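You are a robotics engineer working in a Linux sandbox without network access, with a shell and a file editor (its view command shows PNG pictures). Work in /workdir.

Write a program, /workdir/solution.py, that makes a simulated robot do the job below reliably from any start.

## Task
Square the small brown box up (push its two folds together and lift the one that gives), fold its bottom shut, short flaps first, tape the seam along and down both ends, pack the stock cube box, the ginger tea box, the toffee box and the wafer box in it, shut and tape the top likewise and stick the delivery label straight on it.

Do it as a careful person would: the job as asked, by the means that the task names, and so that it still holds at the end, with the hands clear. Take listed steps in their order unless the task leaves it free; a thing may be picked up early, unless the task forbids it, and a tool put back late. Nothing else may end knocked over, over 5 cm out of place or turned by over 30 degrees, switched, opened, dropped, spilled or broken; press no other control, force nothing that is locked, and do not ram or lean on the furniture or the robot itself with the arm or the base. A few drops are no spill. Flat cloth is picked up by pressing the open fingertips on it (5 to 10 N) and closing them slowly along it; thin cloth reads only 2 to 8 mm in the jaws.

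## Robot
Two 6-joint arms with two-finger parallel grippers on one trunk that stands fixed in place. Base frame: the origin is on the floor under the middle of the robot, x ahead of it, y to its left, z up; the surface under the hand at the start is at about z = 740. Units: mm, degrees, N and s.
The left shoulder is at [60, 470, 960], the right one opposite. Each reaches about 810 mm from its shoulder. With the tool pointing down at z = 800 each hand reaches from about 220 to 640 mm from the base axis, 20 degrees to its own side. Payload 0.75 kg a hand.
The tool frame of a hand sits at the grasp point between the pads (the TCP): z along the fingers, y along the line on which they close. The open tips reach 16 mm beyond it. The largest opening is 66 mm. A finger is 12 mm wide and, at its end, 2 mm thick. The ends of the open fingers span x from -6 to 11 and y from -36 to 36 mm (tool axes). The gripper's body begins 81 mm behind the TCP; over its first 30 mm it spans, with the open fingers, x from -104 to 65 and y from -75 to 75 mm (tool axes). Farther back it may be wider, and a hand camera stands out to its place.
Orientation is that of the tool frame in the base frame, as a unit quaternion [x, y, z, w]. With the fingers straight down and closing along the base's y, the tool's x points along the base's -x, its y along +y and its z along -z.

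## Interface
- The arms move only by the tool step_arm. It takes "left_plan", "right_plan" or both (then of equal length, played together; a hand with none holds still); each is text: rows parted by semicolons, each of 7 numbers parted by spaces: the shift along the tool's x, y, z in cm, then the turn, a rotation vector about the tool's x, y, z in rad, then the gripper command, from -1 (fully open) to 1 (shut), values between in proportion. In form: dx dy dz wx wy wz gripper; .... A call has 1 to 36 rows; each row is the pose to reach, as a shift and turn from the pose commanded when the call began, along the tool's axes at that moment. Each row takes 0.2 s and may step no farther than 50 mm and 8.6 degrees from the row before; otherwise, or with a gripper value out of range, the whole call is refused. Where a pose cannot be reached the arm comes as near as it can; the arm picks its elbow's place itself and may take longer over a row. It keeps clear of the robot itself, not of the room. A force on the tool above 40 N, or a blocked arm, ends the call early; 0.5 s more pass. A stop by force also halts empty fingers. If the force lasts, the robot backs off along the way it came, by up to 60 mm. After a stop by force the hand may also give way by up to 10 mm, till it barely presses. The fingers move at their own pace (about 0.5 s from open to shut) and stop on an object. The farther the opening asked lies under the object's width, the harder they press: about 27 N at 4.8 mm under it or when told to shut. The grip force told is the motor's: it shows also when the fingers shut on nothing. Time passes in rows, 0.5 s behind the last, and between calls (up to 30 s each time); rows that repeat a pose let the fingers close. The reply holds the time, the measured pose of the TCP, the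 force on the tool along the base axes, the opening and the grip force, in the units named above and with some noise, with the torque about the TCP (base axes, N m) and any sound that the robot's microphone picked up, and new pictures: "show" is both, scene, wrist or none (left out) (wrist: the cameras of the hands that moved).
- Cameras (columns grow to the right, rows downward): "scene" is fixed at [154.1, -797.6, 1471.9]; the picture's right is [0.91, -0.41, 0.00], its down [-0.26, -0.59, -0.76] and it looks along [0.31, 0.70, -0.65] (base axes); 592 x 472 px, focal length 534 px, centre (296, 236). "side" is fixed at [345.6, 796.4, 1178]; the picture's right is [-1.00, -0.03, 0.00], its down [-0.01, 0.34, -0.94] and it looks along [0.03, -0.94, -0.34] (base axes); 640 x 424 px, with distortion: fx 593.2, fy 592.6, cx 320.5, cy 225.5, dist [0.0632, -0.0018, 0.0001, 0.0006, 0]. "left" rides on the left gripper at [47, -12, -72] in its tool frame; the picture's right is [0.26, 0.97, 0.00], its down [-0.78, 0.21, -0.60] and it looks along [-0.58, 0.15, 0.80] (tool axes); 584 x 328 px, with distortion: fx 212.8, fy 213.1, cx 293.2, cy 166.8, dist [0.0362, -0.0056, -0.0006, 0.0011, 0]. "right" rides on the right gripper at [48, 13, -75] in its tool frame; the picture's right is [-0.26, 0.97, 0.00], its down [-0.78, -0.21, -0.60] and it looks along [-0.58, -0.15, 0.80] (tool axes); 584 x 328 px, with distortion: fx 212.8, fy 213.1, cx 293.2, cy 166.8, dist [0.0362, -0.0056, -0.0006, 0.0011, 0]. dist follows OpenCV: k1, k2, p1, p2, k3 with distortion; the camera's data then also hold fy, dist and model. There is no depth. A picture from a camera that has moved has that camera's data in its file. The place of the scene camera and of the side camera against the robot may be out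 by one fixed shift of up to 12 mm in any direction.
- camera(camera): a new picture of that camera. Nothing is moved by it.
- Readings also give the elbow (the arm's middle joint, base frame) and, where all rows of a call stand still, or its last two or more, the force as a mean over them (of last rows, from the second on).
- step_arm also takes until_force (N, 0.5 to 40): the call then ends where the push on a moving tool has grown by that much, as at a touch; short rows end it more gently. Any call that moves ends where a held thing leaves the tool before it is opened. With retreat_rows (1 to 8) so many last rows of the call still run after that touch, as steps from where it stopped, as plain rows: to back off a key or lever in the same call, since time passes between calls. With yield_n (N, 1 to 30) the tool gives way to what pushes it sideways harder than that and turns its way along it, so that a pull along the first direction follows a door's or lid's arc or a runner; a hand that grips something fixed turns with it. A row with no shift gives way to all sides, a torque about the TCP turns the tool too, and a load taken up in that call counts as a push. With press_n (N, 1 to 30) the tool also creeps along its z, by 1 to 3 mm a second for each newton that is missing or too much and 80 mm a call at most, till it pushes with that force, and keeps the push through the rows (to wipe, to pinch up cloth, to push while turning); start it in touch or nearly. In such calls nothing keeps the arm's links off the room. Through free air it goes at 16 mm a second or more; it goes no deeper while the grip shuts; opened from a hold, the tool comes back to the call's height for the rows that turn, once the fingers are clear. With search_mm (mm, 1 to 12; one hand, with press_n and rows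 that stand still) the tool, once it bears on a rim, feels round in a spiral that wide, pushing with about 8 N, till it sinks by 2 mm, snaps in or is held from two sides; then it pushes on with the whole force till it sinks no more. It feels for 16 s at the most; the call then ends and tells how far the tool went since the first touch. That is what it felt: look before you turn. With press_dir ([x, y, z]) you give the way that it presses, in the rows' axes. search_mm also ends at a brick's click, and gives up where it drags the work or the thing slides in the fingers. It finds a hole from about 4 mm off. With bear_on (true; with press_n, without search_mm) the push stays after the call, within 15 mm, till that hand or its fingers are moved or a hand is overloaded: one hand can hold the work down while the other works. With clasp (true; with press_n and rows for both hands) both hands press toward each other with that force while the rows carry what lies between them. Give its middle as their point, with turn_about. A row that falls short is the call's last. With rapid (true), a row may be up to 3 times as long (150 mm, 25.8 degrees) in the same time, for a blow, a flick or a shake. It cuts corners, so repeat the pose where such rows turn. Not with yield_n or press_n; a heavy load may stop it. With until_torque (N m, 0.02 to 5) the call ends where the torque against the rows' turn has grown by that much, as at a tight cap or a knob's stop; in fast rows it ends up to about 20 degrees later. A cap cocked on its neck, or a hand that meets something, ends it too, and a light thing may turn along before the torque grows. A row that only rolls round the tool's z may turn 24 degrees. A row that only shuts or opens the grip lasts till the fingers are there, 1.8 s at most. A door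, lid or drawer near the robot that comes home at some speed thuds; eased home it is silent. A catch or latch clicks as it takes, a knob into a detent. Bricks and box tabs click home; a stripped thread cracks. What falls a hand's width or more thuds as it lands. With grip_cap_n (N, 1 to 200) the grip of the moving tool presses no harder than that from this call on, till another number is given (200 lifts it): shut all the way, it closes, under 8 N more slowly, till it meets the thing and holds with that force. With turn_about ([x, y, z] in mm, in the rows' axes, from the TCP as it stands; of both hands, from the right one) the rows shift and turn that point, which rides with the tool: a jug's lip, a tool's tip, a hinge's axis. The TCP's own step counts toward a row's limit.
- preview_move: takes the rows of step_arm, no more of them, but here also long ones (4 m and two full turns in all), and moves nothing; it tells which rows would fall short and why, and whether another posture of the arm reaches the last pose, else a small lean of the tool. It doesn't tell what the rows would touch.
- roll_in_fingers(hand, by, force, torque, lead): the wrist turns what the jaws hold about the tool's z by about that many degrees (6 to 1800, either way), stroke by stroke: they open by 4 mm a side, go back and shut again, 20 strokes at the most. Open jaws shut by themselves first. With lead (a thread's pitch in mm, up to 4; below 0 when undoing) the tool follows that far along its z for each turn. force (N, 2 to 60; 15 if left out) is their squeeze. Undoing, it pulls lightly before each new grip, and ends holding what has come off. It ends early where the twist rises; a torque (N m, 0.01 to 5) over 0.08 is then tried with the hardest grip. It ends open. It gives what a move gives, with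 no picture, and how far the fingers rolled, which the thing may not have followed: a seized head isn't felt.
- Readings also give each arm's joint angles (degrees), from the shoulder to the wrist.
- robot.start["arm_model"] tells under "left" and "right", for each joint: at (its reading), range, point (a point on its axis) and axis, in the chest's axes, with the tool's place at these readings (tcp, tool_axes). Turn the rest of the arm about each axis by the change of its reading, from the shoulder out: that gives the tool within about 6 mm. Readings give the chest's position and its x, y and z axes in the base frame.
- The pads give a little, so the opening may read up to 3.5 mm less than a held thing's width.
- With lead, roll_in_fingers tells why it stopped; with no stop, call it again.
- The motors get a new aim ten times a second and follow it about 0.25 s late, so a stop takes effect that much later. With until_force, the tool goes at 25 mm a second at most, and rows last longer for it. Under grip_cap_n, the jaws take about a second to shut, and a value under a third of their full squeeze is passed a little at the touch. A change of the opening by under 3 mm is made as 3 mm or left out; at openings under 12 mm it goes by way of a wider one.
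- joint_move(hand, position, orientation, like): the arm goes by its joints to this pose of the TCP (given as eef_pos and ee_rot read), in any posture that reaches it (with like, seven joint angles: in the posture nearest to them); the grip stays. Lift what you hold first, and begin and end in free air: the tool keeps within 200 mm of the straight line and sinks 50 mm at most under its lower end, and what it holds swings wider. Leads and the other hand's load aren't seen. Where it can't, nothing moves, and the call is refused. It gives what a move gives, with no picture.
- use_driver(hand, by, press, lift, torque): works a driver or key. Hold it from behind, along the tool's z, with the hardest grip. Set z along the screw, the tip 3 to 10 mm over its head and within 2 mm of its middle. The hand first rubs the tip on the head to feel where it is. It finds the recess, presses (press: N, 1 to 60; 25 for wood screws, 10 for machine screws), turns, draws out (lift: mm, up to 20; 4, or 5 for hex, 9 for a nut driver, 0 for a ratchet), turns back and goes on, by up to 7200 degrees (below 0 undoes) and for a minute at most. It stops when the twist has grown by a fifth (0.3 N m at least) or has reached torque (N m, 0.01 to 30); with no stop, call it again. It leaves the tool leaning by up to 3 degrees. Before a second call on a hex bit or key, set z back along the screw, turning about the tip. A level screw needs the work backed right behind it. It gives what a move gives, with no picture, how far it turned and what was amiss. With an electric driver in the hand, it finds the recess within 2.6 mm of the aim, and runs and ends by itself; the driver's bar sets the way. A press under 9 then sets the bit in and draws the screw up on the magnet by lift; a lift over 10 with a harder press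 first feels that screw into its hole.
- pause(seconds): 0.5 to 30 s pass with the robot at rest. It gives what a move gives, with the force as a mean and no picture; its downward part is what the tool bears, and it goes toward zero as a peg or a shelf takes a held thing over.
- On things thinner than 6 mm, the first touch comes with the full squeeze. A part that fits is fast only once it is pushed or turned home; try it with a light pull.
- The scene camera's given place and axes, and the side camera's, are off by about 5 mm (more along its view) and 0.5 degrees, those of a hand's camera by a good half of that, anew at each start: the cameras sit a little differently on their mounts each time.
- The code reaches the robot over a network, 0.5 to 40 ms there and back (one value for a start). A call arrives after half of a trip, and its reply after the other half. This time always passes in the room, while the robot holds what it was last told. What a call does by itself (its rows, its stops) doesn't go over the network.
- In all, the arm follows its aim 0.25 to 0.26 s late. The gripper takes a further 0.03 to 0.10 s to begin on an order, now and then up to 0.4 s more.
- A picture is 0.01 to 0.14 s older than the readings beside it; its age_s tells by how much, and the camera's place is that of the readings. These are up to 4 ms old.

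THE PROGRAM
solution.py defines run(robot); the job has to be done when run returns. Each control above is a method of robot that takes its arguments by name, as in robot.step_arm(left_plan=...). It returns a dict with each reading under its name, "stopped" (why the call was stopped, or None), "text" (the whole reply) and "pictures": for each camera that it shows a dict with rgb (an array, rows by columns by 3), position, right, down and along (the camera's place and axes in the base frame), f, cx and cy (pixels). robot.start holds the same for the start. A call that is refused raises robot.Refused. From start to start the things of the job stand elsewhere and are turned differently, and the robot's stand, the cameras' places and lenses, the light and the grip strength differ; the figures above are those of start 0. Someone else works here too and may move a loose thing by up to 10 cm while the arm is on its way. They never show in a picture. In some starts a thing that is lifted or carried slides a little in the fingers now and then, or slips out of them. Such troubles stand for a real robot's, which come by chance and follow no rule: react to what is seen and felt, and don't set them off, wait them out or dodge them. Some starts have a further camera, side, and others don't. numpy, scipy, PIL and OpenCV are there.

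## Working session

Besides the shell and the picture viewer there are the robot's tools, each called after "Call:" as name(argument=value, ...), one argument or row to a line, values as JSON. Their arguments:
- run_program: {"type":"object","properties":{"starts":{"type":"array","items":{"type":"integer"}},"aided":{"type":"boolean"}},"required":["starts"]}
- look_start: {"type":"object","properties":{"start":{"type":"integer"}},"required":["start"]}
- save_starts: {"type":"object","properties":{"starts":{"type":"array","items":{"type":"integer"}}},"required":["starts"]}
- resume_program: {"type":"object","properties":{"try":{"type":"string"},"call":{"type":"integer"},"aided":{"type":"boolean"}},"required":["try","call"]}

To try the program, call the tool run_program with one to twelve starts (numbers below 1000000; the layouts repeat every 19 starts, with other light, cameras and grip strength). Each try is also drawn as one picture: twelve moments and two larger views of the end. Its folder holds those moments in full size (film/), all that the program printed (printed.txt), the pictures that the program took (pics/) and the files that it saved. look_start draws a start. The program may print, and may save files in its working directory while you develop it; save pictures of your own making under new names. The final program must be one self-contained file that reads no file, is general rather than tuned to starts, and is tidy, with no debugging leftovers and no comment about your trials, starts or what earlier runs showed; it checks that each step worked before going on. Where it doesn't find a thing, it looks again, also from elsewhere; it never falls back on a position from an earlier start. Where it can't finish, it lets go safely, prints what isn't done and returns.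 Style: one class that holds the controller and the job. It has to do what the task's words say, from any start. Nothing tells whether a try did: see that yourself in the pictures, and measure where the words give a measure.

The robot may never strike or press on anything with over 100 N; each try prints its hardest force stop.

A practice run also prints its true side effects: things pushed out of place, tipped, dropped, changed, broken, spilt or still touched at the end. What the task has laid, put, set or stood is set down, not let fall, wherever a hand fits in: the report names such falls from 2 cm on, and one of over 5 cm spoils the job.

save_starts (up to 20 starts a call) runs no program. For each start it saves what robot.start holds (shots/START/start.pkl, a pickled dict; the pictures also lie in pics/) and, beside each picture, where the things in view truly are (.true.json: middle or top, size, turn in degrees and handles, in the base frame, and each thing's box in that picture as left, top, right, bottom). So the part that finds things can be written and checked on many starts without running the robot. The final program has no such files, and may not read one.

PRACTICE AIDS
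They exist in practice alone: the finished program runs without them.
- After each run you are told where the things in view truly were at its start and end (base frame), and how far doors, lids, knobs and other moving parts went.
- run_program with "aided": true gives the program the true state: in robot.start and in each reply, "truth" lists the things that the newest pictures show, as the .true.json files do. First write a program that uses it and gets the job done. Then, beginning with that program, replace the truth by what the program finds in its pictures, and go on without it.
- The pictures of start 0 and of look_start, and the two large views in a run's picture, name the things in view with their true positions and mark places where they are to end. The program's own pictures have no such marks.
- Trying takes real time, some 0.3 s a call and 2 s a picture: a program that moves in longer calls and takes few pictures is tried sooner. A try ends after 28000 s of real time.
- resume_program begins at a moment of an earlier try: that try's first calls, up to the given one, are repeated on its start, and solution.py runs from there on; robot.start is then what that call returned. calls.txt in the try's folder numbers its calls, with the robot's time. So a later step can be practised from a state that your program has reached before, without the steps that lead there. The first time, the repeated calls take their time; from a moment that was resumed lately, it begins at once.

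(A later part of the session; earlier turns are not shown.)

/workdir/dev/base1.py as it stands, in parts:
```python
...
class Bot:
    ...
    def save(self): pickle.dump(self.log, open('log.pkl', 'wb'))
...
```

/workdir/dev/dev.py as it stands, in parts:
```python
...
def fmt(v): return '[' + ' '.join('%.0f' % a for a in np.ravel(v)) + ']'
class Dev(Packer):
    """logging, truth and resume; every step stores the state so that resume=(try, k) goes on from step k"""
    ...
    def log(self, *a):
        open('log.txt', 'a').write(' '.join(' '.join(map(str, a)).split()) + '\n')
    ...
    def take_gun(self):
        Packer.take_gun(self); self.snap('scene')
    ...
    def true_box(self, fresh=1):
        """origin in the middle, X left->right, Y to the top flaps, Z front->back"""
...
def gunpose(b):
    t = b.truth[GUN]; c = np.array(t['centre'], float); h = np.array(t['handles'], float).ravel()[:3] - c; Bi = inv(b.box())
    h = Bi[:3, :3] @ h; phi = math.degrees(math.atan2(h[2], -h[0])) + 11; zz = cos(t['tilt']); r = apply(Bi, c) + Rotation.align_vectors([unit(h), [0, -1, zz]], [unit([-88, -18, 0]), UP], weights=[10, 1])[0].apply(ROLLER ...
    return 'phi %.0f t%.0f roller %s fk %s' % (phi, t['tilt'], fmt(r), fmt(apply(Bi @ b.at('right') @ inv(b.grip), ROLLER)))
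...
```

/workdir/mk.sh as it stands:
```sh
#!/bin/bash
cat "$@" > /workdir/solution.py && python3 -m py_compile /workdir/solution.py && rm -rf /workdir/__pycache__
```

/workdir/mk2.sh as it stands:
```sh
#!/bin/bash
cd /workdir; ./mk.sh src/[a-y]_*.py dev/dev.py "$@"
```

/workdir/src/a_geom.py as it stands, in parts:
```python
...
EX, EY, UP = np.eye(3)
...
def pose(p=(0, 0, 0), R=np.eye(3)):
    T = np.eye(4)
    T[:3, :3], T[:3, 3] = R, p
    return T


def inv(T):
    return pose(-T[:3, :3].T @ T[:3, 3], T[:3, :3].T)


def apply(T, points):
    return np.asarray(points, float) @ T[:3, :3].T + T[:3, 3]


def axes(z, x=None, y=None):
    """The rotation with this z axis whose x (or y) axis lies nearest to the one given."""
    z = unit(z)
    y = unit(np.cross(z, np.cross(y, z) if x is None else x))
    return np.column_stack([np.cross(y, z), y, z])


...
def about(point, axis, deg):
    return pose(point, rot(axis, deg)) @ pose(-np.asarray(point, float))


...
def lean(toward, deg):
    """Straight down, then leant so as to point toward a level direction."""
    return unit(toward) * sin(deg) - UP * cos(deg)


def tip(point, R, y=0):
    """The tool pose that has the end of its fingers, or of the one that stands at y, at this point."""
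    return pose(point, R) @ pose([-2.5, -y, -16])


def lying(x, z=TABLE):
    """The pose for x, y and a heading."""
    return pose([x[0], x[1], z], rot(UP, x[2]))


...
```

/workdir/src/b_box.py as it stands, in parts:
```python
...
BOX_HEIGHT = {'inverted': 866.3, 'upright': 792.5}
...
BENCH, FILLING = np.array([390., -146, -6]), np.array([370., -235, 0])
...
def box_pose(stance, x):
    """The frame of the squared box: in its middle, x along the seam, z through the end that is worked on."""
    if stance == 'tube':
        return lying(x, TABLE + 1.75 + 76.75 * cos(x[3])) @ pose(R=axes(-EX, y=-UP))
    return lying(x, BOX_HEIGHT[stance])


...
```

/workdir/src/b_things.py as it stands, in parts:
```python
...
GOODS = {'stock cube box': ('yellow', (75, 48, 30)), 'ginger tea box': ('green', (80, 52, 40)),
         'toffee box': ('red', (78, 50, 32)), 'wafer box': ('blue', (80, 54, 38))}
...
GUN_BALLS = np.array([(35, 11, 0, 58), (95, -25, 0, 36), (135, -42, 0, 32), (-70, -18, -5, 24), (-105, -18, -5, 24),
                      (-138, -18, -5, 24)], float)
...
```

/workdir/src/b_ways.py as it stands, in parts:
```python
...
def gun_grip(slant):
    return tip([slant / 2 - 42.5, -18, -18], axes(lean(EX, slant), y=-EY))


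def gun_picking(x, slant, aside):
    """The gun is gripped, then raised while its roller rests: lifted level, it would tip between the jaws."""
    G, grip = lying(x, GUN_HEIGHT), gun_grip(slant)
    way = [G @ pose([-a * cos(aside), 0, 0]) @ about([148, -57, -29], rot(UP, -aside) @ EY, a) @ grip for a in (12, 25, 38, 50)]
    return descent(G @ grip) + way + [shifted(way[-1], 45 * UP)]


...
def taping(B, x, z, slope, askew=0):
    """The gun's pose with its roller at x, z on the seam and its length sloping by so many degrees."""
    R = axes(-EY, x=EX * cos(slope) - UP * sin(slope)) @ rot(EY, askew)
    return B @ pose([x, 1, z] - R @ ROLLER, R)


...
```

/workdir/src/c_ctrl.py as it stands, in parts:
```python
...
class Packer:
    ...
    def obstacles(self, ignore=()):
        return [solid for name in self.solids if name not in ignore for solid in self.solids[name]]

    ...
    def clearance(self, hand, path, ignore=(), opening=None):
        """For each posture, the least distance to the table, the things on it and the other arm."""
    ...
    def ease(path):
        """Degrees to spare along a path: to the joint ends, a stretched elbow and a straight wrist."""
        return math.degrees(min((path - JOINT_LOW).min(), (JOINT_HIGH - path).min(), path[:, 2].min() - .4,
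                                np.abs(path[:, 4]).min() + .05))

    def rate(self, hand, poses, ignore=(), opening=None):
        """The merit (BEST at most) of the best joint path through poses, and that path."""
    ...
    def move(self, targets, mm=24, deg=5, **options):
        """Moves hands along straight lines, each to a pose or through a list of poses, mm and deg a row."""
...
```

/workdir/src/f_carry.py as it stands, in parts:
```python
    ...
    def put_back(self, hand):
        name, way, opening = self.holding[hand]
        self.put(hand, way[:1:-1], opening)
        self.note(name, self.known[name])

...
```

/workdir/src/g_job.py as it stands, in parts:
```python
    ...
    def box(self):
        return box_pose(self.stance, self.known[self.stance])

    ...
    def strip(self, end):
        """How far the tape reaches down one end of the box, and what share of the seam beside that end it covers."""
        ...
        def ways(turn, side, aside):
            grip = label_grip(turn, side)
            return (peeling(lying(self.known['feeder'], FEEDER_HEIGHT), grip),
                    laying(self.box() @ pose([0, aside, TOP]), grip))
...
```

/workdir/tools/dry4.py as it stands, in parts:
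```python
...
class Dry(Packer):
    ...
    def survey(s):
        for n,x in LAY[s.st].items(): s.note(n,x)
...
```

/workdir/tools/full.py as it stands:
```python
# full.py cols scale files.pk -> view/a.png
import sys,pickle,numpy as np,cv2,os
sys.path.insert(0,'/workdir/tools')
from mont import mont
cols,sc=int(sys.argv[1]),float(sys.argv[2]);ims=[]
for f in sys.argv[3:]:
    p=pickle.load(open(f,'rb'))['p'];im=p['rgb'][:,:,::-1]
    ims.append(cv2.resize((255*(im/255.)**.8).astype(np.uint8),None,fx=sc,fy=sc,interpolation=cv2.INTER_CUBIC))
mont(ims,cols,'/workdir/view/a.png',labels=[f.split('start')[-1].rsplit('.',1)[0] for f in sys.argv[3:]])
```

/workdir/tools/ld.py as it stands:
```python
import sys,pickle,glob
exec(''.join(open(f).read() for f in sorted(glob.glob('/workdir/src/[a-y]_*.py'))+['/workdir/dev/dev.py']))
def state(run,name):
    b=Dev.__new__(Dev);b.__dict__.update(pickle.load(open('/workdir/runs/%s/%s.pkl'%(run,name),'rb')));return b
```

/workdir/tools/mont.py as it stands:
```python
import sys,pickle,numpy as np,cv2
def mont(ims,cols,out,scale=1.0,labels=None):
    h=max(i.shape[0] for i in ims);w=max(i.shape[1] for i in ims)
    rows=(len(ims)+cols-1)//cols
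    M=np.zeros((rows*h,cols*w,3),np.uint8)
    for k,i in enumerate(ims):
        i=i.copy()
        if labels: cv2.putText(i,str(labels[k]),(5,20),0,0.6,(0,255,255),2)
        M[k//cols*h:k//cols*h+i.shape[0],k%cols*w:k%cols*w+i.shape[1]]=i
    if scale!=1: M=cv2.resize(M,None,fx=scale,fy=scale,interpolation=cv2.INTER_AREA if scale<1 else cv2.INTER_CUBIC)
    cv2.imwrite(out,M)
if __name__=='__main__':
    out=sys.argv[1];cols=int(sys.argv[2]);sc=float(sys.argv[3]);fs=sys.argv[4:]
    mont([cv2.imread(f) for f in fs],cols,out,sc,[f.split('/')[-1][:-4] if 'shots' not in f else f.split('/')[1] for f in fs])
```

Call:
resume_program(
  try="054_start1",
  call=77,
  aided=true,
)

```text
start 1: the program ran to its end; ended at 421 s after 79 calls; force stops 0; side effects: order carton back bottom is still touched; order carton front bottom is still touched; order gun is still touched; picture: runs/055_start1/film.png
truly, at the start (base frame, mm): stock cube box middle [301.0, 81.0, 755.0], turned 11.0 degrees; small brown box inside top [327.0, -147.0, 818.0], turned -64.0 degrees; ginger tea box middle [289.0, 215.0, 760.0], turned 27.0 degrees; toffee box middle [429.0, 60.0, 756.0], turned 164.0 degrees; wafer box middle [425.0, 203.0, 759.0], turned 168.0 degrees; delivery label middle [573.0, 167.0, 815.0], turned -78.0 degrees; small brown box left wall middle [352.0, -96.0, 748.0], turned to 2.0 degrees (shut 90.0, open 0.0); small brown box back wall middle [432.0, -263.0, 751.0], turned to 178.0 degrees (shut 90.0, open 0.0); small brown box front bottom flap middle [288.0, -166.0, 742.0], turned to 0.0 degrees (shut 90.0, open 0.0); small brown box front top flap middle [448.0, -90.0, 742.0], turned to 0.0 degrees (shut 90.0, open 0.0); small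 brown box left bottom flap middle [276.0, -133.0, 748.0], turned to 0.0 degrees (shut 90.0, open 0.0); small brown box left top flap middle [429.0, -60.0, 748.0], turned to 0.0 degrees (shut 90.0, open 0.0); small brown box back bottom flap middle [352.0, -302.0, 751.0], turned to 0.0 degrees (shut 90.0, open 0.0); small brown box back top flap middle [513.0, -225.0, 751.0], turned to 0.0 degrees (shut 90.0, open 0.0); small brown box right wall middle [448.0, -295.0, 744.0], turned to 2.0 degrees (shut 90.0, open 0.0); small brown box right bottom flap middle [371.0, -332.0, 744.0], turned to -0.0 degrees (shut 90.0, open 0.0)
truly, at the end (base frame, mm): stock cube box middle [299.0, 85.0, 755.0], turned 14.0 degrees; small brown box inside top [376.0, -132.0, 911.0], turned 172.0 degrees; ginger tea box middle [289.0, 215.0, 760.0], turned 27.0 degrees; toffee box middle [429.0, 60.0, 756.0], turned 164.0 degrees; wafer box middle [425.0, 203.0, 759.0], turned 168.0 degrees; delivery label middle [573.0, 167.0, 815.0], turned -78.0 degrees; small brown box back bottom flap middle [372.0, -171.0, 917.0], turned to 90.3 degrees (shut 90.0, open 0.0); small brown box front bottom flap middle [381.0, -94.0, 917.0], turned to 90.3 degrees (shut 90.0, open 0.0); small brown box right bottom flap middle [303.0, -123.0, 913.0], turned to 90.0 degrees (shut 90.0, open 0.0); red tape gun middle [495.0, -149.0, 1057.0], turned 161.0 degrees; small brown box left bottom flap middle [449.0, -142.0, 913.0], turned to 90.0 degrees (shut 90.0, open 0.0); small brown box back wall middle [367.0, -209.0, 866.0], turned to 89.8 degrees (shut 90.0, open 0.0); small brown box right wall middle [265.0, -118.0, 866.0], turned to 90.2 degrees (shut 90.0, open 0.0); small brown box left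 wall middle [487.0, -147.0, 866.0], turned to 90.2 degrees (shut 90.0, open 0.0); small brown box back top flap middle [367.0, -208.0, 778.0], turned to 0.9 degrees (shut 90.0, open 0.0); small brown box front top flap middle [386.0, -57.0, 778.0], turned to 1.4 degrees (shut 90.0, open 0.0)
truly, parts that move: small brown box left wall turns from 90 (shut) to 0 (open) degrees: 2 at the start, 2 to 92.5 on the way, 90.2 at the end; small brown box back wall turns from 90 (shut) to 0 (open) degrees: 178 at the start, 87.5 to 178 on the way, 89.8 at the end; small brown box front bottom flap turns from 90 (shut) to 0 (open) degrees: 0 at the start, -1.4 to 90.3 on the way, 90.3 at the end; small brown box front top flap turns from 90 (shut) to 0 (open) degrees: 0 at the start, 0 to 5 on the way, 1.4 at the end; small brown box left bottom flap turns from 90 (shut) to 0 (open) degrees: 0 at the start, 0 to 125.2 on the way, 90 at the end; small brown box left top flap turns from 90 (shut) to 0 (open) degrees: 0 at the start, 0 to 0 on the way, 0 at the end; small brown box back bottom flap turns from 90 (shut) to 0 (open) degrees: 0 at the start, -9 to 90.3 on the way, 90.3 at the end; small brown box back top flap turns from 90 (shut) to 0 (open) degrees: 0 at the start, -1.5 to 1.9 on the way, 0.9 at the end
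```

```bash
cd /workdir && sed -n '/MARK gun/,$p' runs/055_start1/log.txt | sed -E 's/ move:[0-9]+ t=[0-9]+ \| R \[[-0-9 ]+\]//; s/\| red t.*//; s/\|//g; s/roller //' | tr '\n' '~' | sed -E 's/~> [0-9]+ heard:/ </g; s/~([0-9]+ e)/ \1/g; s/ ~\(/ (/g' | sed -E 's/\] (<|[0-9]+ e)/]~\1/g' | tr '~' '\n' | grep -v '(1[34][05], ' | cut -c1-170
```

```text
MARK gun call 128 t=367
130 e[5 -5 -5] F[11 1 -4] w22.4  (108, -2, 88) 0 phi 83 t92 [126 7 -9] fk [121 -6 -8] [-0.06, -0.69, 0.06]
131 e[4 -4 -8] F[4 -0 -8] w22.4   < rip
(108, 24, 88) 0 phi 83 t92 [127 7 15] fk [120 -5 16] [-0.11, -0.68, -0.2]
133 e[0 -1 -7] F[-6 -1 -4] w21.8   < snap
134 e[5 -5 -6] F[10 -0 -4] w22.4  (108, -2, 88) 5 phi 83 t92 [129 13 -11] fk [122 -5 -9] [-0.07, -0.76, 0.08]
135 e[5 -4 -8] F[5 -0 -7] w22.4   < rip
(108, 24, 88) 5 phi 83 t91 [128 13 13] fk [121 -4 15] [-0.05, -0.7, -0.15]
137 e[-0 1 -10] F[6 2 -5] w21.8   < snap
138 e[5 -5 -6] F[11 1 -5] w22.4  (108, -2, 88) -5 phi 83 t93 [129 2 -11] fk [121 -7 -8] [-0.1, -0.73, 0.21]
139 e[5 -4 -9] F[4 -1 -7] w22.4   < rip
(108, 24, 88) -5 phi 83 t92 [128 2 11] fk [120 -7 14] [-0.06, -0.65, 0.0]
141 e[-0 -0 -6] F[-6 -2 -4] w21.8   < snap
142 e[6 -6 -5] F[11 0 -4] w22.4  (108, -2, 100) 0 phi 95 t93 [126 9 -15] fk [122 -6 -10] [-0.09, -0.71, 0.17]
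143 e[4 -4 -9] F[4 -1 -7] w22.4  (108, 24, 100) 0 phi 95 t93 [125 9 9] fk [120 -5 13] [-0.07, -0.67, -0.11]
146 e[5 -6 -7] F[12 1 -4] w22.6  (108, -2, 110) 0 phi 104 t93 [127 8 -21] fk [120 -6 -13] [-0.17, -0.76, 0.18]
147 e[4 -5 -8] F[3 -0 -8] w22.6   < rip
(108, 24, 110) 0 phi 104 t93 [127 9 4] fk [120 -5 12] [-0.08, -0.71, -0.15]
149 e[1 1 -9] F[8 1 -4] w21.8  (100, 85, 102) 0 phi 102 t93 [98 12 71] fk [99 -0 76] [-0.04, 0.05, 0.07]
150 e[1 -0 -1] F[6 0 1] w21.8  (98, 72, 102) 0 phi 103 t93 [93 13 67] fk [96 1 72] [-0.06, 0.23, 0.12]
151 e[1 -1 3] F[8 1 0] w21.8   < snap, rip
(90, 68, 102) 0 phi 103 t94 [85 13 67] fk [88 1 72] [0.02, 0.25, 0.14]
152 e[-0 -0 5] F[7 1 2] w21.8  (82, 66, 102) 0 phi 103 t94 [76 13 67] fk [80 2 72] [-0.02, 0.31, 0.09]
153 e[1 -0 6] F[6 1 1] w21.8   < rip
(74, 64, 102) 0 phi 103 t94 [67 14 67] fk [72 3 71] [0.01, 0.34, 0.15]
154 e[-0 -0 7] F[6 1 3] w21.8  (66, 62, 102) 0 phi 103 t93 [58 13 67] fk [63 3 70] [0.01, 0.41, 0.09]
155 e[-0 -0 9] F[7 2 4] w21.8   < rip
(58, 60, 102) 0 phi 103 t93 [51 11 66] fk [55 4 71] [0.0, 0.4, 0.09]
156 e[-1 -1 10] F[6 1 5] w21.8  (50, 58, 102) 0 phi 104 t92 [39 8 67] fk [46 3 70] [-0.01, 0.48, 0.12]
```

```bash
cd /workdir && head -3 runs/055_start1/calls.txt | cut -c1-100; wc -l runs/055_start1/calls.txt; cat > exp/k2.py <<'EOF'
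def run(robot):
    b = Dev(robot, resume=('055_start1', 'gun'))
    B = b.box()
    def roll(steps, yaw, mm):
        b.heard = ''
        b.move({'right': [about(apply(B, [x, 0, z]), UP, yaw) @ taping(B, x, z, s) @ b.grip for x, z, s in steps]}, mm=mm, deg=3)
        return '%.2f %s' % (b.reading['right_wrist_torque'][1], b.heard[6:])
    for s, x, yaw, mm in ((88, 122, 0, 3), (88, 118, 0, 3), (88, 114, 0, 3), (88, 110, 0, 3), (88, 104, 0, 3), (88, 110, 0, 6), (88, 104, 0, 6), (88, 114, 6, 3), (88, 110, 6, 6), (100, 114, 0, 3), (100, 108, 0, 3), (100, 102, 0, 6), (110, 112, 0, 3), (110, 106, 0, 6), (88, 104, 0, 3)):
        a = roll([(145, -6, s)], yaw, 8); p = roll([(128, -6, s), (x, -6, s)], yaw, 3); u = roll([(x, 44, s)], yaw, mm); g = gunpose(b); o = roll([(150, 44, s)], yaw, 8)
        b.log('TRY', s, x, yaw, mm, '|', a, '| press', p, '| up', u, '| off', o, '|', g[:32])
EOF
./mk2.sh exp/k2.py
```

```text
1 2.6 s step_arm
2 4.5 s step_arm
3 5.4 s step_arm
156 runs/055_start1/calls.txt
```

Call:
resume_program(
  try="055_start1",
  call=128,
  aided=true,
)

```text
start 1: the program ran to its end; ended at 517 s after 60 calls; force stops 0; side effects: order carton back bottom is still touched; order carton front bottom is still touched; order gun is still touched; picture: runs/056_start1/film.png
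truly, at the start (base frame, mm): stock cube box middle [301.0, 81.0, 755.0], turned 11.0 degrees; small brown box inside top [327.0, -147.0, 818.0], turned -64.0 degrees; ginger tea box middle [289.0, 215.0, 760.0], turned 27.0 degrees; toffee box middle [429.0, 60.0, 756.0], turned 164.0 degrees; wafer box middle [425.0, 203.0, 759.0], turned 168.0 degrees; delivery label middle [573.0, 167.0, 815.0], turned -78.0 degrees; small brown box left wall middle [352.0, -96.0, 748.0], turned to 2.0 degrees (shut 90.0, open 0.0); small brown box back wall middle [432.0, -263.0, 751.0], turned to 178.0 degrees (shut 90.0, open 0.0); small brown box front bottom flap middle [288.0, -166.0, 742.0], turned to 0.0 degrees (shut 90.0, open 0.0); small brown box front top flap middle [448.0, -90.0, 742.0], turned to 0.0 degrees (shut 90.0, open 0.0); small brown box left bottom flap middle [276.0, -133.0, 748.0], turned to 0.0 degrees (shut 90.0, open 0.0); small brown box left top flap middle [429.0, -60.0, 748.0], turned to 0.0 degrees (shut 90.0, open 0.0); small brown box back bottom flap middle [352.0, -302.0, 751.0], turned to 0.0 degrees (shut 90.0, open 0.0); small brown box back top flap middle [513.0, -225.0, 751.0], turned to 0.0 degrees (shut 90.0, open 0.0); small brown box right wall middle [448.0, -295.0, 744.0], turned to 2.0 degrees (shut 90.0, open 0.0); small brown box right bottom flap middle [371.0, -332.0, 744.0], turned to -0.0 degrees (shut 90.0, open 0.0)
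truly, at the end (base frame, mm): stock cube box middle [299.0, 85.0, 755.0], turned 14.0 degrees; small brown box inside top [376.0, -132.0, 911.0], turned 172.0 degrees; ginger tea box middle [289.0, 215.0, 760.0], turned 27.0 degrees; wafer box middle [425.0, 203.0, 759.0], turned 168.0 degrees; delivery label middle [573.0, 167.0, 815.0], turned -78.0 degrees; small brown box back bottom flap middle [371.0, -171.0, 917.0], turned to 90.3 degrees (shut 90.0, open 0.0); small brown box front bottom flap middle [381.0, -94.0, 917.0], turned to 90.3 degrees (shut 90.0, open 0.0); small brown box right bottom flap middle [303.0, -123.0, 913.0], turned to 90.0 degrees (shut 90.0, open 0.0); red tape gun middle [566.0, -157.0, 1035.0], turned 56.0 degrees; small brown box left bottom flap middle [449.0, -142.0, 913.0], turned to 90.0 degrees (shut 90.0, open 0.0); small brown box back wall middle [366.0, -209.0, 866.0], turned to 89.8 degrees (shut 90.0, open 0.0); small brown box right wall middle [265.0, -118.0, 866.0], turned to 90.2 degrees (shut 90.0, open 0.0); small brown box left wall middle [487.0, -147.0, 866.0], turned to 90.2 degrees (shut 90.0, open 0.0); small brown box back top flap middle [366.0, -208.0, 778.0], turned to 0.9 degrees (shut 90.0, open 0.0); small brown box right top flap middle [265.0, -118.0, 782.0], turned to 0.0 degrees (shut 90.0, open 0.0); small brown box left top flap middle [487.0, -147.0, 782.0], turned to 0.0 degrees (shut 90.0, open 0.0)
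truly, parts that move: small brown box left wall turns from 90 (shut) to 0 (open) degrees: 2 at the start, 2 to 90.2 on the way, 90.2 at the end; small brown box back wall turns from 90 (shut) to 0 (open) degrees: 178 at the start, 89.8 to 178 on the way, 89.8 at the end; small brown box front bottom flap turns from 90 (shut) to 0 (open) degrees: 0 at the start, -1.4 to 90.3 on the way, 90.3 at the end; small brown box front top flap turns from 90 (shut) to 0 (open) degrees: 0 at the start, 0 to 5 on the way, 1.3 at the end; small brown box left bottom flap turns from 90 (shut) to 0 (open) degrees: 0 at the start, 0 to 125.2 on the way, 90 at the end; small brown box left top flap turns from 90 (shut) to 0 (open) degrees: 0 at the start, 0 to 0 on the way, 0 at the end; small brown box back bottom flap turns from 90 (shut) to 0 (open) degrees: 0 at the start, -1.5 to 90.3 on the way, 90.3 at the end; small brown box back top flap turns from 90 (shut) to 0 (open) degrees: 0 at the start, -1.5 to 1.9 on the way, 0.9 at the end
```

```bash
cd /workdir && grep TRY runs/056_start1/log.txt
```

```text
TRY 88 122 0 3 | 0.05 | press -0.43 | up -0.37 | off 0.12 | phi 87 t91 roller [128 7 33] fk
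TRY 88 118 0 3 | 0.14 | press -0.56 | up -0.55 | off 0.10 | phi 86 t92 roller [126 7 34] fk
TRY 88 114 0 3 | 0.08 | press -0.64 | up -0.59 rip | off 0.09 | phi 85 t92 roller [126 9 34] fk
TRY 88 110 0 3 | 0.12 snap | press -0.75 | up -0.67 rip | off 0.06 | phi 83 t92 roller [128 9 33] fk
TRY 88 104 0 3 | 0.11 snap | press -0.75 | up -0.76 rip | off 0.06 | phi 82 t93 roller [127 10 32] fk
TRY 88 110 0 6 | 0.10 snap | press -0.71 | up -0.63 rip | off 0.07 rip | phi 84 t93 roller [126 11 32] fk
TRY 88 104 0 6 | 0.09 snap | press -0.78 | up -0.68 rip | off 0.05 | phi 82 t93 roller [127 11 30] fk
TRY 88 114 6 3 | 0.10 snap | press -0.68 | up -0.67 rip | off 0.07 | phi 85 t93 roller [127 19 30] fk
TRY 88 110 6 6 | 0.09 snap | press -0.70 | up -0.56 rip | off 0.11 rip | phi 84 t93 roller [127 20 30] fk
TRY 100 114 0 3 | 0.00 snap | press -0.68 | up -0.64 | off 0.01 | phi 96 t93 roller [128 11 25] fk
TRY 100 108 0 3 | 0.04 | press -0.71 | up -0.73 rip | off 0.02 | phi 95 t93 roller [127 11 24] fk
TRY 100 102 0 6 | 0.05 snap | press -0.78 | up -0.70 | off 0.04 | phi 94 t93 roller [125 11 23] fk
TRY 110 112 0 3 | -0.05 | press -0.67 | up -0.66 | off -0.02 | phi 105 t93 roller [127 11 19] f
TRY 110 106 0 6 | -0.01 | press -0.76 | up -0.78 | off -0.04 | phi 103 t94 roller [126 10 16] f
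TRY 88 104 0 3 | 0.10 | press -0.72 | up -0.73 rip | off 0.05 | phi 82 t94 roller [127 14 23] fk
```

```bash
cd /workdir && ls runs/056_start1 runs/056_start1/film; python3 - <<'EOF'
from PIL import Image
import glob
im=Image.open('/workdir/runs/056_start1/film.png');print(im.size)
im.crop((0,600,1280,1000)).save('/workdir/view/a.png')
EOF
```

```text
runs/056_start1:
calls.txt
film
film.png
log.txt
printed.txt
solution.py

runs/056_start1/film:
00_227s.png
01_243s.png
02_280s.png
03_295s.png
04_317s.png
05_338s.png
06_380s.png
07_400s.png
08_422s.png
09_446s.png
10_496s.png
11_517s.png
(1280, 1000)
```

View /workdir/view/a.png

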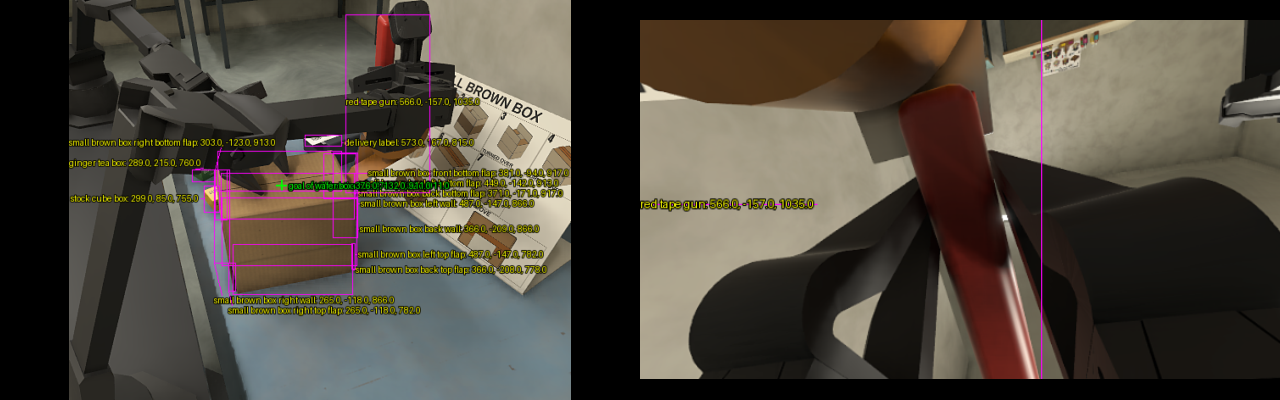

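```bash
cd /workdir && cat > exp/k3.py <<'EOF'
def run(robot):
    b = Dev(robot, resume=('055_start1', 'gun'))
    def roll(steps, y, mm):
        b.heard = ''
        b.move({'right': [taping(b.box() @ pose([0, y, 0]), x, z, s) @ b.grip for x, z, s in steps]}, mm=mm, deg=3)
        return '%.2f %s' % (b.reading['right_wrist_torque'][1], b.heard[6:])
    for s, x, y, mm, chunk in ((88, 110, -58, 3, 0), (88, 104, -8, 3, 2), (105, 106, 42, 6, 0)):
        a = roll([(145, -6, s)], y, 8); p = roll([(128, -6, s), (x, -6, s)], y, 3); b.chunk = chunk; u = roll([(x, 44, s)], y, mm); b.chunk = 0; g = gunpose(b); o = roll([(150, 44, s)], y, 8)
        b.log('TRY', s, x, y, mm, '|', a, '| press', p, '| up', u, '| off', o, '|', g[:32])
    b.roll((160, 90, 95)); b.put_back('right'); b.strip(1)
EOF
./mk2.sh exp/k3.py
```

```text
(no output)
```

Call:
resume_program(
  try="055_start1",
  call=128,
  aided=true,
)

```text
start 1: the program ran to its end; ended at 442 s after 31 calls; force stops 0; side effects: order carton back bottom is still touched; order carton front bottom is still touched; picture: runs/057_start1/film.png
truly, at the start (base frame, mm): stock cube box middle [301.0, 81.0, 755.0], turned 11.0 degrees; small brown box inside top [327.0, -147.0, 818.0], turned -64.0 degrees; ginger tea box middle [289.0, 215.0, 760.0], turned 27.0 degrees; toffee box middle [429.0, 60.0, 756.0], turned 164.0 degrees; wafer box middle [425.0, 203.0, 759.0], turned 168.0 degrees; delivery label middle [573.0, 167.0, 815.0], turned -78.0 degrees; small brown box left wall middle [352.0, -96.0, 748.0], turned to 2.0 degrees (shut 90.0, open 0.0); small brown box back wall middle [432.0, -263.0, 751.0], turned to 178.0 degrees (shut 90.0, open 0.0); small brown box front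 bottom flap middle [288.0, -166.0, 742.0], turned to 0.0 degrees (shut 90.0, open 0.0); small brown box front top flap middle [448.0, -90.0, 742.0], turned to 0.0 degrees (shut 90.0, open 0.0); small brown box left bottom flap middle [276.0, -133.0, 748.0], turned to 0.0 degrees (shut 90.0, open 0.0); small brown box left top flap middle [429.0, -60.0, 748.0], turned to 0.0 degrees (shut 90.0, open 0.0); small brown box back bottom flap middle [352.0, -302.0, 751.0], turned to 0.0 degrees (shut 90.0, open 0.0); small brown box back top flap middle [513.0, -225.0, 751.0], turned to 0.0 degrees (shut 90.0, open 0.0); small brown box right wall middle [448.0, -295.0, 744.0], turned to 2.0 degrees (shut 90.0, open 0.0); small brown box right bottom flap middle [371.0, -332.0, 744.0], turned to -0.0 degrees (shut 90.0, open 0.0)
truly, at the end (base frame, mm): small brown box middle [386.0, -56.0, 866.0], turned 172.0 degrees; stock cube box middle [299.0, 85.0, 755.0], turned 14.0 degrees; small brown box inside top [376.0, -132.0, 911.0], turned 172.0 degrees; ginger tea box middle [289.0, 215.0, 760.0], turned 27.0 degrees; toffee box middle [429.0, 60.0, 756.0], turned 164.0 degrees; wafer box middle [425.0, 203.0, 759.0], turned 168.0 degrees; delivery label middle [573.0, 167.0, 815.0], turned -78.0 degrees; small brown box back bottom flap middle [371.0, -171.0, 917.0], turned to 90.3 degrees (shut 90.0, open 0.0); small brown box front bottom flap middle [381.0, -94.0, 917.0], turned to 90.3 degrees (shut 90.0, open 0.0); small brown box right bottom flap middle [303.0, -123.0, 913.0], turned to 90.0 degrees (shut 90.0, open 0.0); small brown box left bottom flap middle [449.0, -142.0, 913.0], turned to 90.0 degrees (shut 90.0, open 0.0); small brown box back wall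 middle [366.0, -209.0, 866.0], turned to 89.9 degrees (shut 90.0, open 0.0); small brown box right wall middle [265.0, -118.0, 866.0], turned to 90.1 degrees (shut 90.0, open 0.0); small brown box left wall middle [487.0, -147.0, 866.0], turned to 90.1 degrees (shut 90.0, open 0.0); small brown box back top flap middle [366.0, -208.0, 778.0], turned to 0.9 degrees (shut 90.0, open 0.0); small brown box right top flap middle [265.0, -118.0, 782.0], turned to 0.0 degrees (shut 90.0, open 0.0)
truly, parts that move: small brown box left wall turns from 90 (shut) to 0 (open) degrees: 2 at the start, 2 to 90.2 on the way, 90.1 at the end; small brown box back wall turns from 90 (shut) to 0 (open) degrees: 178 at the start, 89.8 to 178 on the way, 89.9 at the end; small brown box front bottom flap turns from 90 (shut) to 0 (open) degrees: 0 at the start, 0 to 90.3 on the way, 90.3 at the end; small brown box front top flap turns from 90 (shut) to 0 (open) degrees: 0 at the start, 0 to 0 on the way, 0 at the end; small brown box left bottom flap turns from 90 (shut) to 0 (open) degrees: 0 at the start, 0 to 90 on the way, 90 at the end; small brown box left top flap turns from 90 (shut) to 0 (open) degrees: 0 at the start, 0 to 0 on the way, 0 at the end; small brown box back bottom flap turns from 90 (shut) to 0 (open) degrees: 0 at the start, 0 to 90.3 on the way, 90.3 at the end; small brown box back top flap turns from 90 (shut) to 0 (open) degrees: 0 at the start, 0 to 0.9 on the way, 0.9 at the end
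```

```bash
cd /workdir && grep -E 'TRY|^ *>|^1(3[3-9]|4[0-4]) ' runs/057_start1/log.txt | cut -c1-110; python3 tools/full.py 1 1.5 $(ls runs/057_start1/*.pk | tail -1)
```

```text
TRY 88 110 -58 3 | 0.07 | press -0.72 | up -0.65 | off 0.12 | phi 84 t91 roller [126 -53 36] f
133 move:851 t=380 | R [539 -164 1042] e[-1 1 -5] F[0 -1 -2] w21.8 | | red t [558 -164 996] y38 t92
134 move:851 t=384 | R [505 -165 1043] e[5 -5 -5] F[11 0 -5] w22.6 | | red t [528 -165 998] y6 t92
135 move:851 t=384 | R [505 -165 1046] e[5 -5 -8] F[4 -1 -8] w22.6 | | red t [528 -164 1002] y5 t92
136 move:851 t=385 | R [504 -164 1052] e[5 -5 -7] F[5 -0 -8] w22.6 | | red t [528 -164 1008] y5 t92
137 move:851 t=386 | R [503 -164 1057] e[4 -5 -8] F[5 -1 -7] w22.6 | | red t [527 -164 1013] y4 t92
138 move:851 t=387 | R [504 -164 1065] e[4 -5 -7] F[6 -1 -8] w22.6 | | red t [527 -164 1020] y4 t92
> 138 heard: rip
139 move:851 t=388 | R [504 -164 1069] e[4 -4 -8] F[5 0 -8] w22.6 | | red t [528 -163 1025] y7 t92
140 move:851 t=389 | R [505 -163 1075] e[5 -4 -8] F[4 -0 -7] w22.6 | | red t [528 -163 1030] y7 t92
> 140 heard: rip
141 move:851 t=390 | R [505 -163 1081] e[5 -4 -8] F[5 -1 -8] w22.6 | | red t [528 -163 1036] y6 t92
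142 move:851 t=391 | R [505 -164 1087] e[5 -4 -7] F[6 -1 -7] w22.6 | | red t [528 -164 1042] y6 t92
143 move:851 t=392 | R [504 -164 1089] e[5 -4 -9] F[5 -1 -8] w22.6 | | red t [528 -164 1044] y6 t92
144 move:851 t=393 | R [544 -166 1093] e[-2 -0 -5] F[-5 -0 -4] w21.8 | | red t [562 -165 1046] y36 t92
TRY 88 104 -8 3 | 0.10 | press -0.73 | up -0.75 ripheard: rip | off 0.10 | phi 82 t92 roller [128 -1 31] fk
> 145 heard: snap
TRY 105 106 42 6 | 0.01 snap | press -0.72 | up -0.72 | off 0.03 | phi 99 t92 roller [127 48 25] fk
```

View /workdir/view/a.png

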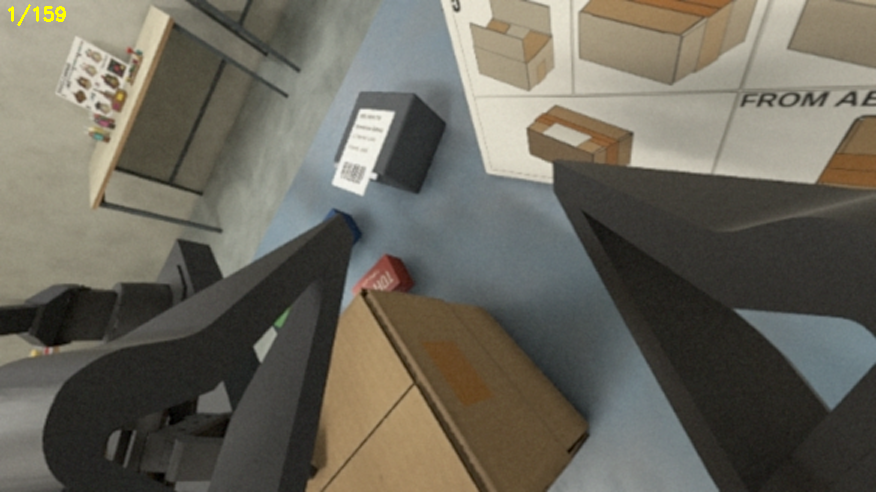

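```bash
cd /workdir; cat > /tmp/t.py <<'EOF'
import sys; sys.argv=['x']
exec(open('/workdir/tools/dry4.py').read().split("if __name__")[0])
for st in range(19):
  b=Dry(st);b.survey();o=[];L=lying(b.known['leaflet'])
  fixed=b.obstacles(('box', 'stand', 'shoulders', *GOODS));bench=BENCH if st!=15 else np.array([370,-156,-6])
  for sl,ph in ((0,120),(0,132),(7,120),(7,128),(15,118)):
    g=gun_grip(sl);b.held['right']=np.column_stack([apply(inv(g), GUN_BALLS[:, :3]), GUN_BALLS[:, 3]]);r=[]
    for stance in BOX_HEIGHT:
      B=box_pose(stance,bench)
      P=b.ways('right',[taping(B,*s)@g for s in ((134,70,ph),(134,-2,ph),(124,70,ph))])
      r.append(max((b.ease(p),b.clearance('right',p,('box','arm','tape gun',*GOODS),22).min()) for p in P) if P else (-99,-99))
    o.append('%3d/%3d'%tuple(np.min(r,0)))
  b.held['right']=np.zeros((0,4))
  print('%2d'%st,*o,fmt(b.known['leaflet']),fmt([max(b.rate('right',gun_picking(b.known['tape gun'],sl,a),('tape gun','table','box'),44)[0] for a in (0,20,40,60,80)) for sl in (-7,0,7,15)]))
EOF
python3 /tmp/t.py
```

```text
 0   5/ 20 -99/-99   3/ 20 -99/-99 -99/-99 [763 -263 -18] [-999 18 21 25]
 1   5/ 20 -99/-99   3/ 20 -99/-99 -99/-99 [692 -176 14] [20 25 26 26]
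 2   5/ 20 -99/-99   3/ 20 -99/-99 -99/-99 [656 -380 -14] [26 26 26 26]
 3   5/ 20 -99/-99   3/ 20 -99/-99 -99/-99 [689 -216 9] [13 18 20 23]
 4   5/-17 -99/-99   3/-17 -99/-99 -99/-99 [620 -170 -6] [-999 -999 -2 12]
 5   5/ 20 -99/-99   3/ 20 -99/-99 -99/-99 [701 -262 -22] [21 25 25 1]
 6   5/  2 -99/-99   3/  2 -99/-99 -99/-99 [638 -202 -6] [20 24 26 26]
 7   5/ 20 -99/-99   3/ 20 -99/-99 -99/-99 [736 -258 -9] [-999 12 19 24]
 8   5/-20 -99/-99   3/-20 -99/-99 -99/-99 [627 -269 6] [-999 3 12 17]
 9   5/ 20 -99/-99   3/ 20 -99/-99 -99/-99 [779 -229 -2] [-999 16 19 22]
10   5/ 14 -99/-99   3/ 14 -99/-99 -99/-99 [655 -187 -0] [1 12 16 21]
11   5/ 12 -99/-99   3/ 12 -99/-99 -99/-99 [662 -268 6] [-999 6 15 -7]
12   5/ 20 -99/-99   3/ 20 -99/-99 -99/-99 [676 -188 -7] [22 26 26 26]
13   5/ 20 -99/-99   3/ 20 -99/-99 -99/-99 [703 -452 16] [5 18 23 26]
14   5/ 20 -99/-99   3/ 20 -99/-99 -99/-99 [738 -172 -0] [17 20 23 25]
15  10/  2   0/-16   9/  2   1/-10  10/  5 [645 -345 8] [23 26 26 26]
16   5/ 20 -99/-99   3/ 20 -99/-99 -99/-99 [773 -264 12] [23 26 26 26]
17   5/ 20 -99/-99   3/ 20 -99/-99 -99/-99 [710 -138 -1] [15 22 25 26]
18   5/ 20 -99/-99   3/ 20 -99/-99 -99/-99 [711 -304 18] [-999 15 21 26]
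```

```bash
cd /workdir && for s in 0 1 5; do grep -ho ' g[0-9]* box' runs/054_start$s/log.txt | sort | uniq -c | tr '\n' ' '; echo; done; cat > exp/k4.py <<'EOF'
def run(robot):
    global gun_grip
    b = Dev(robot, resume=('055_start1', 'gun'))
    def roll(steps, y, mm):
        b.heard = ''
        b.move({'right': [taping(b.box() @ pose([0, y, 0]), x, z, s) @ b.grip for x, z, s in steps]}, mm=mm, deg=3)
        return '%.2f w%.1f %s' % (b.reading['right_wrist_torque'][1], b.reading['right_width'], b.heard[6:])
    for depth, sl, y in ((28, 15, -40), (28, 33, 0), (18, 33, 40)):
        b.roll((160, 90, 90)); b.put_back('right')
        gun_grip = lambda slant: tip([-40 + depth * np.tan(np.radians(sl)), -18, -depth], axes(lean(EX, sl), y=-EY))
        b.take_gun(); s = 92
        a = roll([(145, -6, s)], y, 8); p = [roll([(x, -6, s)], y, 3) for x in (112, 106, 100)]; u = roll([(100, 44, s)], y, 3); g = gunpose(b); o = roll([(150, 44, s)], y, 8)
        b.log('TRY', depth, sl, '|', a, '| press', *p, '| up', u, '| off', o, '|', g, fmt(apply(inv(b.box()), b.true_box()[:3, 3])), b.reading['right_grasp_force'])
EOF
./mk2.sh exp/k4.py
```

```text
      3  g26 box      42  g27 box       7  g28 box 
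      1  g26 box      13  g27 box       1  g28 box 
      1  g32 box      30  g33 box       1  g34 box 
```

Call:
resume_program(
  try="055_start1",
  call=128,
  aided=true,
)

```text
start 1: the program ran to its end; ended at 602 s after 91 calls; force stops 0; side effects: order carton back bottom is still touched; order carton front bottom is still touched; order gun is still touched; picture: runs/058_start1/film.png
truly, at the start (base frame, mm): stock cube box middle [301.0, 81.0, 755.0], turned 11.0 degrees; small brown box inside top [327.0, -147.0, 818.0], turned -64.0 degrees; ginger tea box middle [289.0, 215.0, 760.0], turned 27.0 degrees; toffee box middle [429.0, 60.0, 756.0], turned 164.0 degrees; wafer box middle [425.0, 203.0, 759.0], turned 168.0 degrees; delivery label middle [573.0, 167.0, 815.0], turned -78.0 degrees; small brown box left wall middle [352.0, -96.0, 748.0], turned to 2.0 degrees (shut 90.0, open 0.0); small brown box back wall middle [432.0, -263.0, 751.0], turned to 178.0 degrees (shut 90.0, open 0.0); small brown box front bottom flap middle [288.0, -166.0, 742.0], turned to 0.0 degrees (shut 90.0, open 0.0); small brown box front top flap middle [448.0, -90.0, 742.0], turned to 0.0 degrees (shut 90.0, open 0.0); small brown box left bottom flap middle [276.0, -133.0, 748.0], turned to 0.0 degrees (shut 90.0, open 0.0); small brown box left top flap middle [429.0, -60.0, 748.0], turned to 0.0 degrees (shut 90.0, open 0.0); small brown box back bottom flap middle [352.0, -302.0, 751.0], turned to 0.0 degrees (shut 90.0, open 0.0); small brown box back top flap middle [513.0, -225.0, 751.0], turned to 0.0 degrees (shut 90.0, open 0.0); small brown box right wall middle [448.0, -295.0, 744.0], turned to 2.0 degrees (shut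 90.0, open 0.0); small brown box right bottom flap middle [371.0, -332.0, 744.0], turned to -0.0 degrees (shut 90.0, open 0.0)
truly, at the end (base frame, mm): small brown box middle [386.0, -56.0, 866.0], turned 172.0 degrees; stock cube box middle [299.0, 85.0, 755.0], turned 14.0 degrees; small brown box inside top [376.0, -132.0, 911.0], turned 172.0 degrees; ginger tea box middle [289.0, 215.0, 760.0], turned 27.0 degrees; delivery label middle [573.0, 167.0, 815.0], turned -78.0 degrees; small brown box back bottom flap middle [372.0, -171.0, 917.0], turned to 90.3 degrees (shut 90.0, open 0.0); small brown box front bottom flap middle [381.0, -94.0, 917.0], turned to 90.3 degrees (shut 90.0, open 0.0); small brown box right bottom flap middle [303.0, -123.0, 913.0], turned to 90.0 degrees (shut 90.0, open 0.0); red tape gun middle [579.0, -120.0, 1041.0], turned 116.0 degrees; small brown box left bottom flap middle [449.0, -142.0, 913.0], turned to 90.0 degrees (shut 90.0, open 0.0); small brown box back wall middle [367.0, -209.0, 866.0], turned to 89.9 degrees (shut 90.0, open 0.0); small brown box right wall middle [265.0, -118.0, 866.0], turned to 90.1 degrees (shut 90.0, open 0.0); small brown box left wall middle [487.0, -147.0, 866.0], turned to 90.1 degrees (shut 90.0, open 0.0); small brown box back top flap middle [367.0, -208.0, 778.0], turned to 0.9 degrees (shut 90.0, open 0.0); small brown box right top flap middle [266.0, -118.0, 782.0], turned to 0.0 degrees (shut 90.0, open 0.0); small brown box left top flap middle [487.0, -147.0, 782.0], turned to 0.0 degrees (shut 90.0, open 0.0)
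truly, parts that move: small brown box left wall turns from 90 (shut) to 0 (open) degrees: 2 at the start, 2 to 90.2 on the way, 90.1 at the end; small brown box back wall turns from 90 (shut) to 0 (open) degrees: 178 at the start, 89.8 to 178 on the way, 89.9 at the end; small brown box front bottom flap turns from 90 (shut) to 0 (open) degrees: 0 at the start, 0 to 90.3 on the way, 90.3 at the end; small brown box front top flap turns from 90 (shut) to 0 (open) degrees: 0 at the start, 0 to 0 on the way, 0 at the end; small brown box left bottom flap turns from 90 (shut) to 0 (open) degrees: 0 at the start, 0 to 90 on the way, 90 at the end; small brown box left top flap turns from 90 (shut) to 0 (open) degrees: 0 at the start, 0 to 0 on the way, 0 at the end; small brown box back bottom flap turns from 90 (shut) to 0 (open) degrees: 0 at the start, 0 to 90.3 on the way, 90.3 at the end; small brown box back top flap turns from 90 (shut) to 0 (open) degrees: 0 at the start, 0 to 0.9 on the way, 0.9 at the end
```

```bash
cd /workdir && grep -E 'TRY|fit.*gun_in|jaws|take_gun/move' runs/058_start1/log.txt | cut -c1-200
```

```text
136 put_back/put/jaws:1168 t=400 | R [405 -556 766] e[-2 -2 0] F[1 0 1] w43.9 g0 | | red t [444 -518 769] y27 t0
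147 take_gun/take/jaws:1151 t=414 | R [412 -558 758] e[-1 -2 3] F[-4 0 11] w21.8 g27 | | red t [448 -518 769] y27 t0
148 take_gun/move:1472 t=419 | R [436 -601 890] e[-2 -2 -3] F[-0 -1 -6] w21.8 | | red t [476 -563 890] y36 t50
fit 152 take_gun/gun_in_hand:1474 [3.7 4.6 1.8] hits [26] of [93] doubt 0.3
TRY 28 15 | 0.09 w21.8 | press -0.69 w22.1 -0.72 w22.4 -0.58 w22.9 | up -0.51 w22.9 | off 0.07 w21.8 | phi 85 t92 roller [127 -31 32] fk [110 -44 36] [3 3 -0] 27.1
167 put_back/put/jaws:1168 t=480 | R [415 -558 758] e[2 -3 2] F[-0 -3 11] w43.7 g0 | | red t [450 -513 769] y24 t0
178 take_gun/take/jaws:1151 t=494 | R [427 -551 759] e[4 -5 5] F[-5 2 14] w22.6 g27 | | red t [456 -516 769] y26 t0
179 take_gun/move:1472 t=499 | R [452 -582 916] e[-2 -0 -3] F[-0 -0 -6] w21.8 | | red t [483 -548 909] y35 t49
fit 182 take_gun/gun_in_hand:1474 [3.9 7.4 5.4] hits [39] of [91] doubt 0.9
TRY 28 33 | 0.14 w21.8 | press -0.65 w22.1 -0.70 w22.6 -0.79 w23.1 | up -0.85 w22.9 rip | off 0.05 w21.8 | phi 85 t94 roller [127 10 33] fk [115 -7 34] [3 3 -0] 26.8
196 put_back/put/jaws:1168 t=552 | R [425 -550 758] e[2 -4 5] F[-1 -2 10] w43.4 g0 | | red t [456 -509 769] y19 t0
207 take_gun/take/jaws:1151 t=565 | R [417 -541 762] e[-0 -1 -1] F[-5 0 5] w22.1 g27 |
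208 take_gun/move:1472 t=572 | R [449 -584 925] e[-2 -2 -3] F[0 0 -7] w21.8 | | red t [485 -550 913] y29 t51
fit 212 take_gun/gun_in_hand:1474 [0.4 4. 0.9] hits [38] of [89] doubt 0.8
TRY 18 33 | 0.09 w21.8 | press -0.66 w22.1 -0.72 w22.4 -0.77 w22.6 | up -0.78 w22.9 | off 0.06 w21.8 | phi 85 t91 roller [126 45 29] fk [115 33 32] [3 3 -0] 27.1
```

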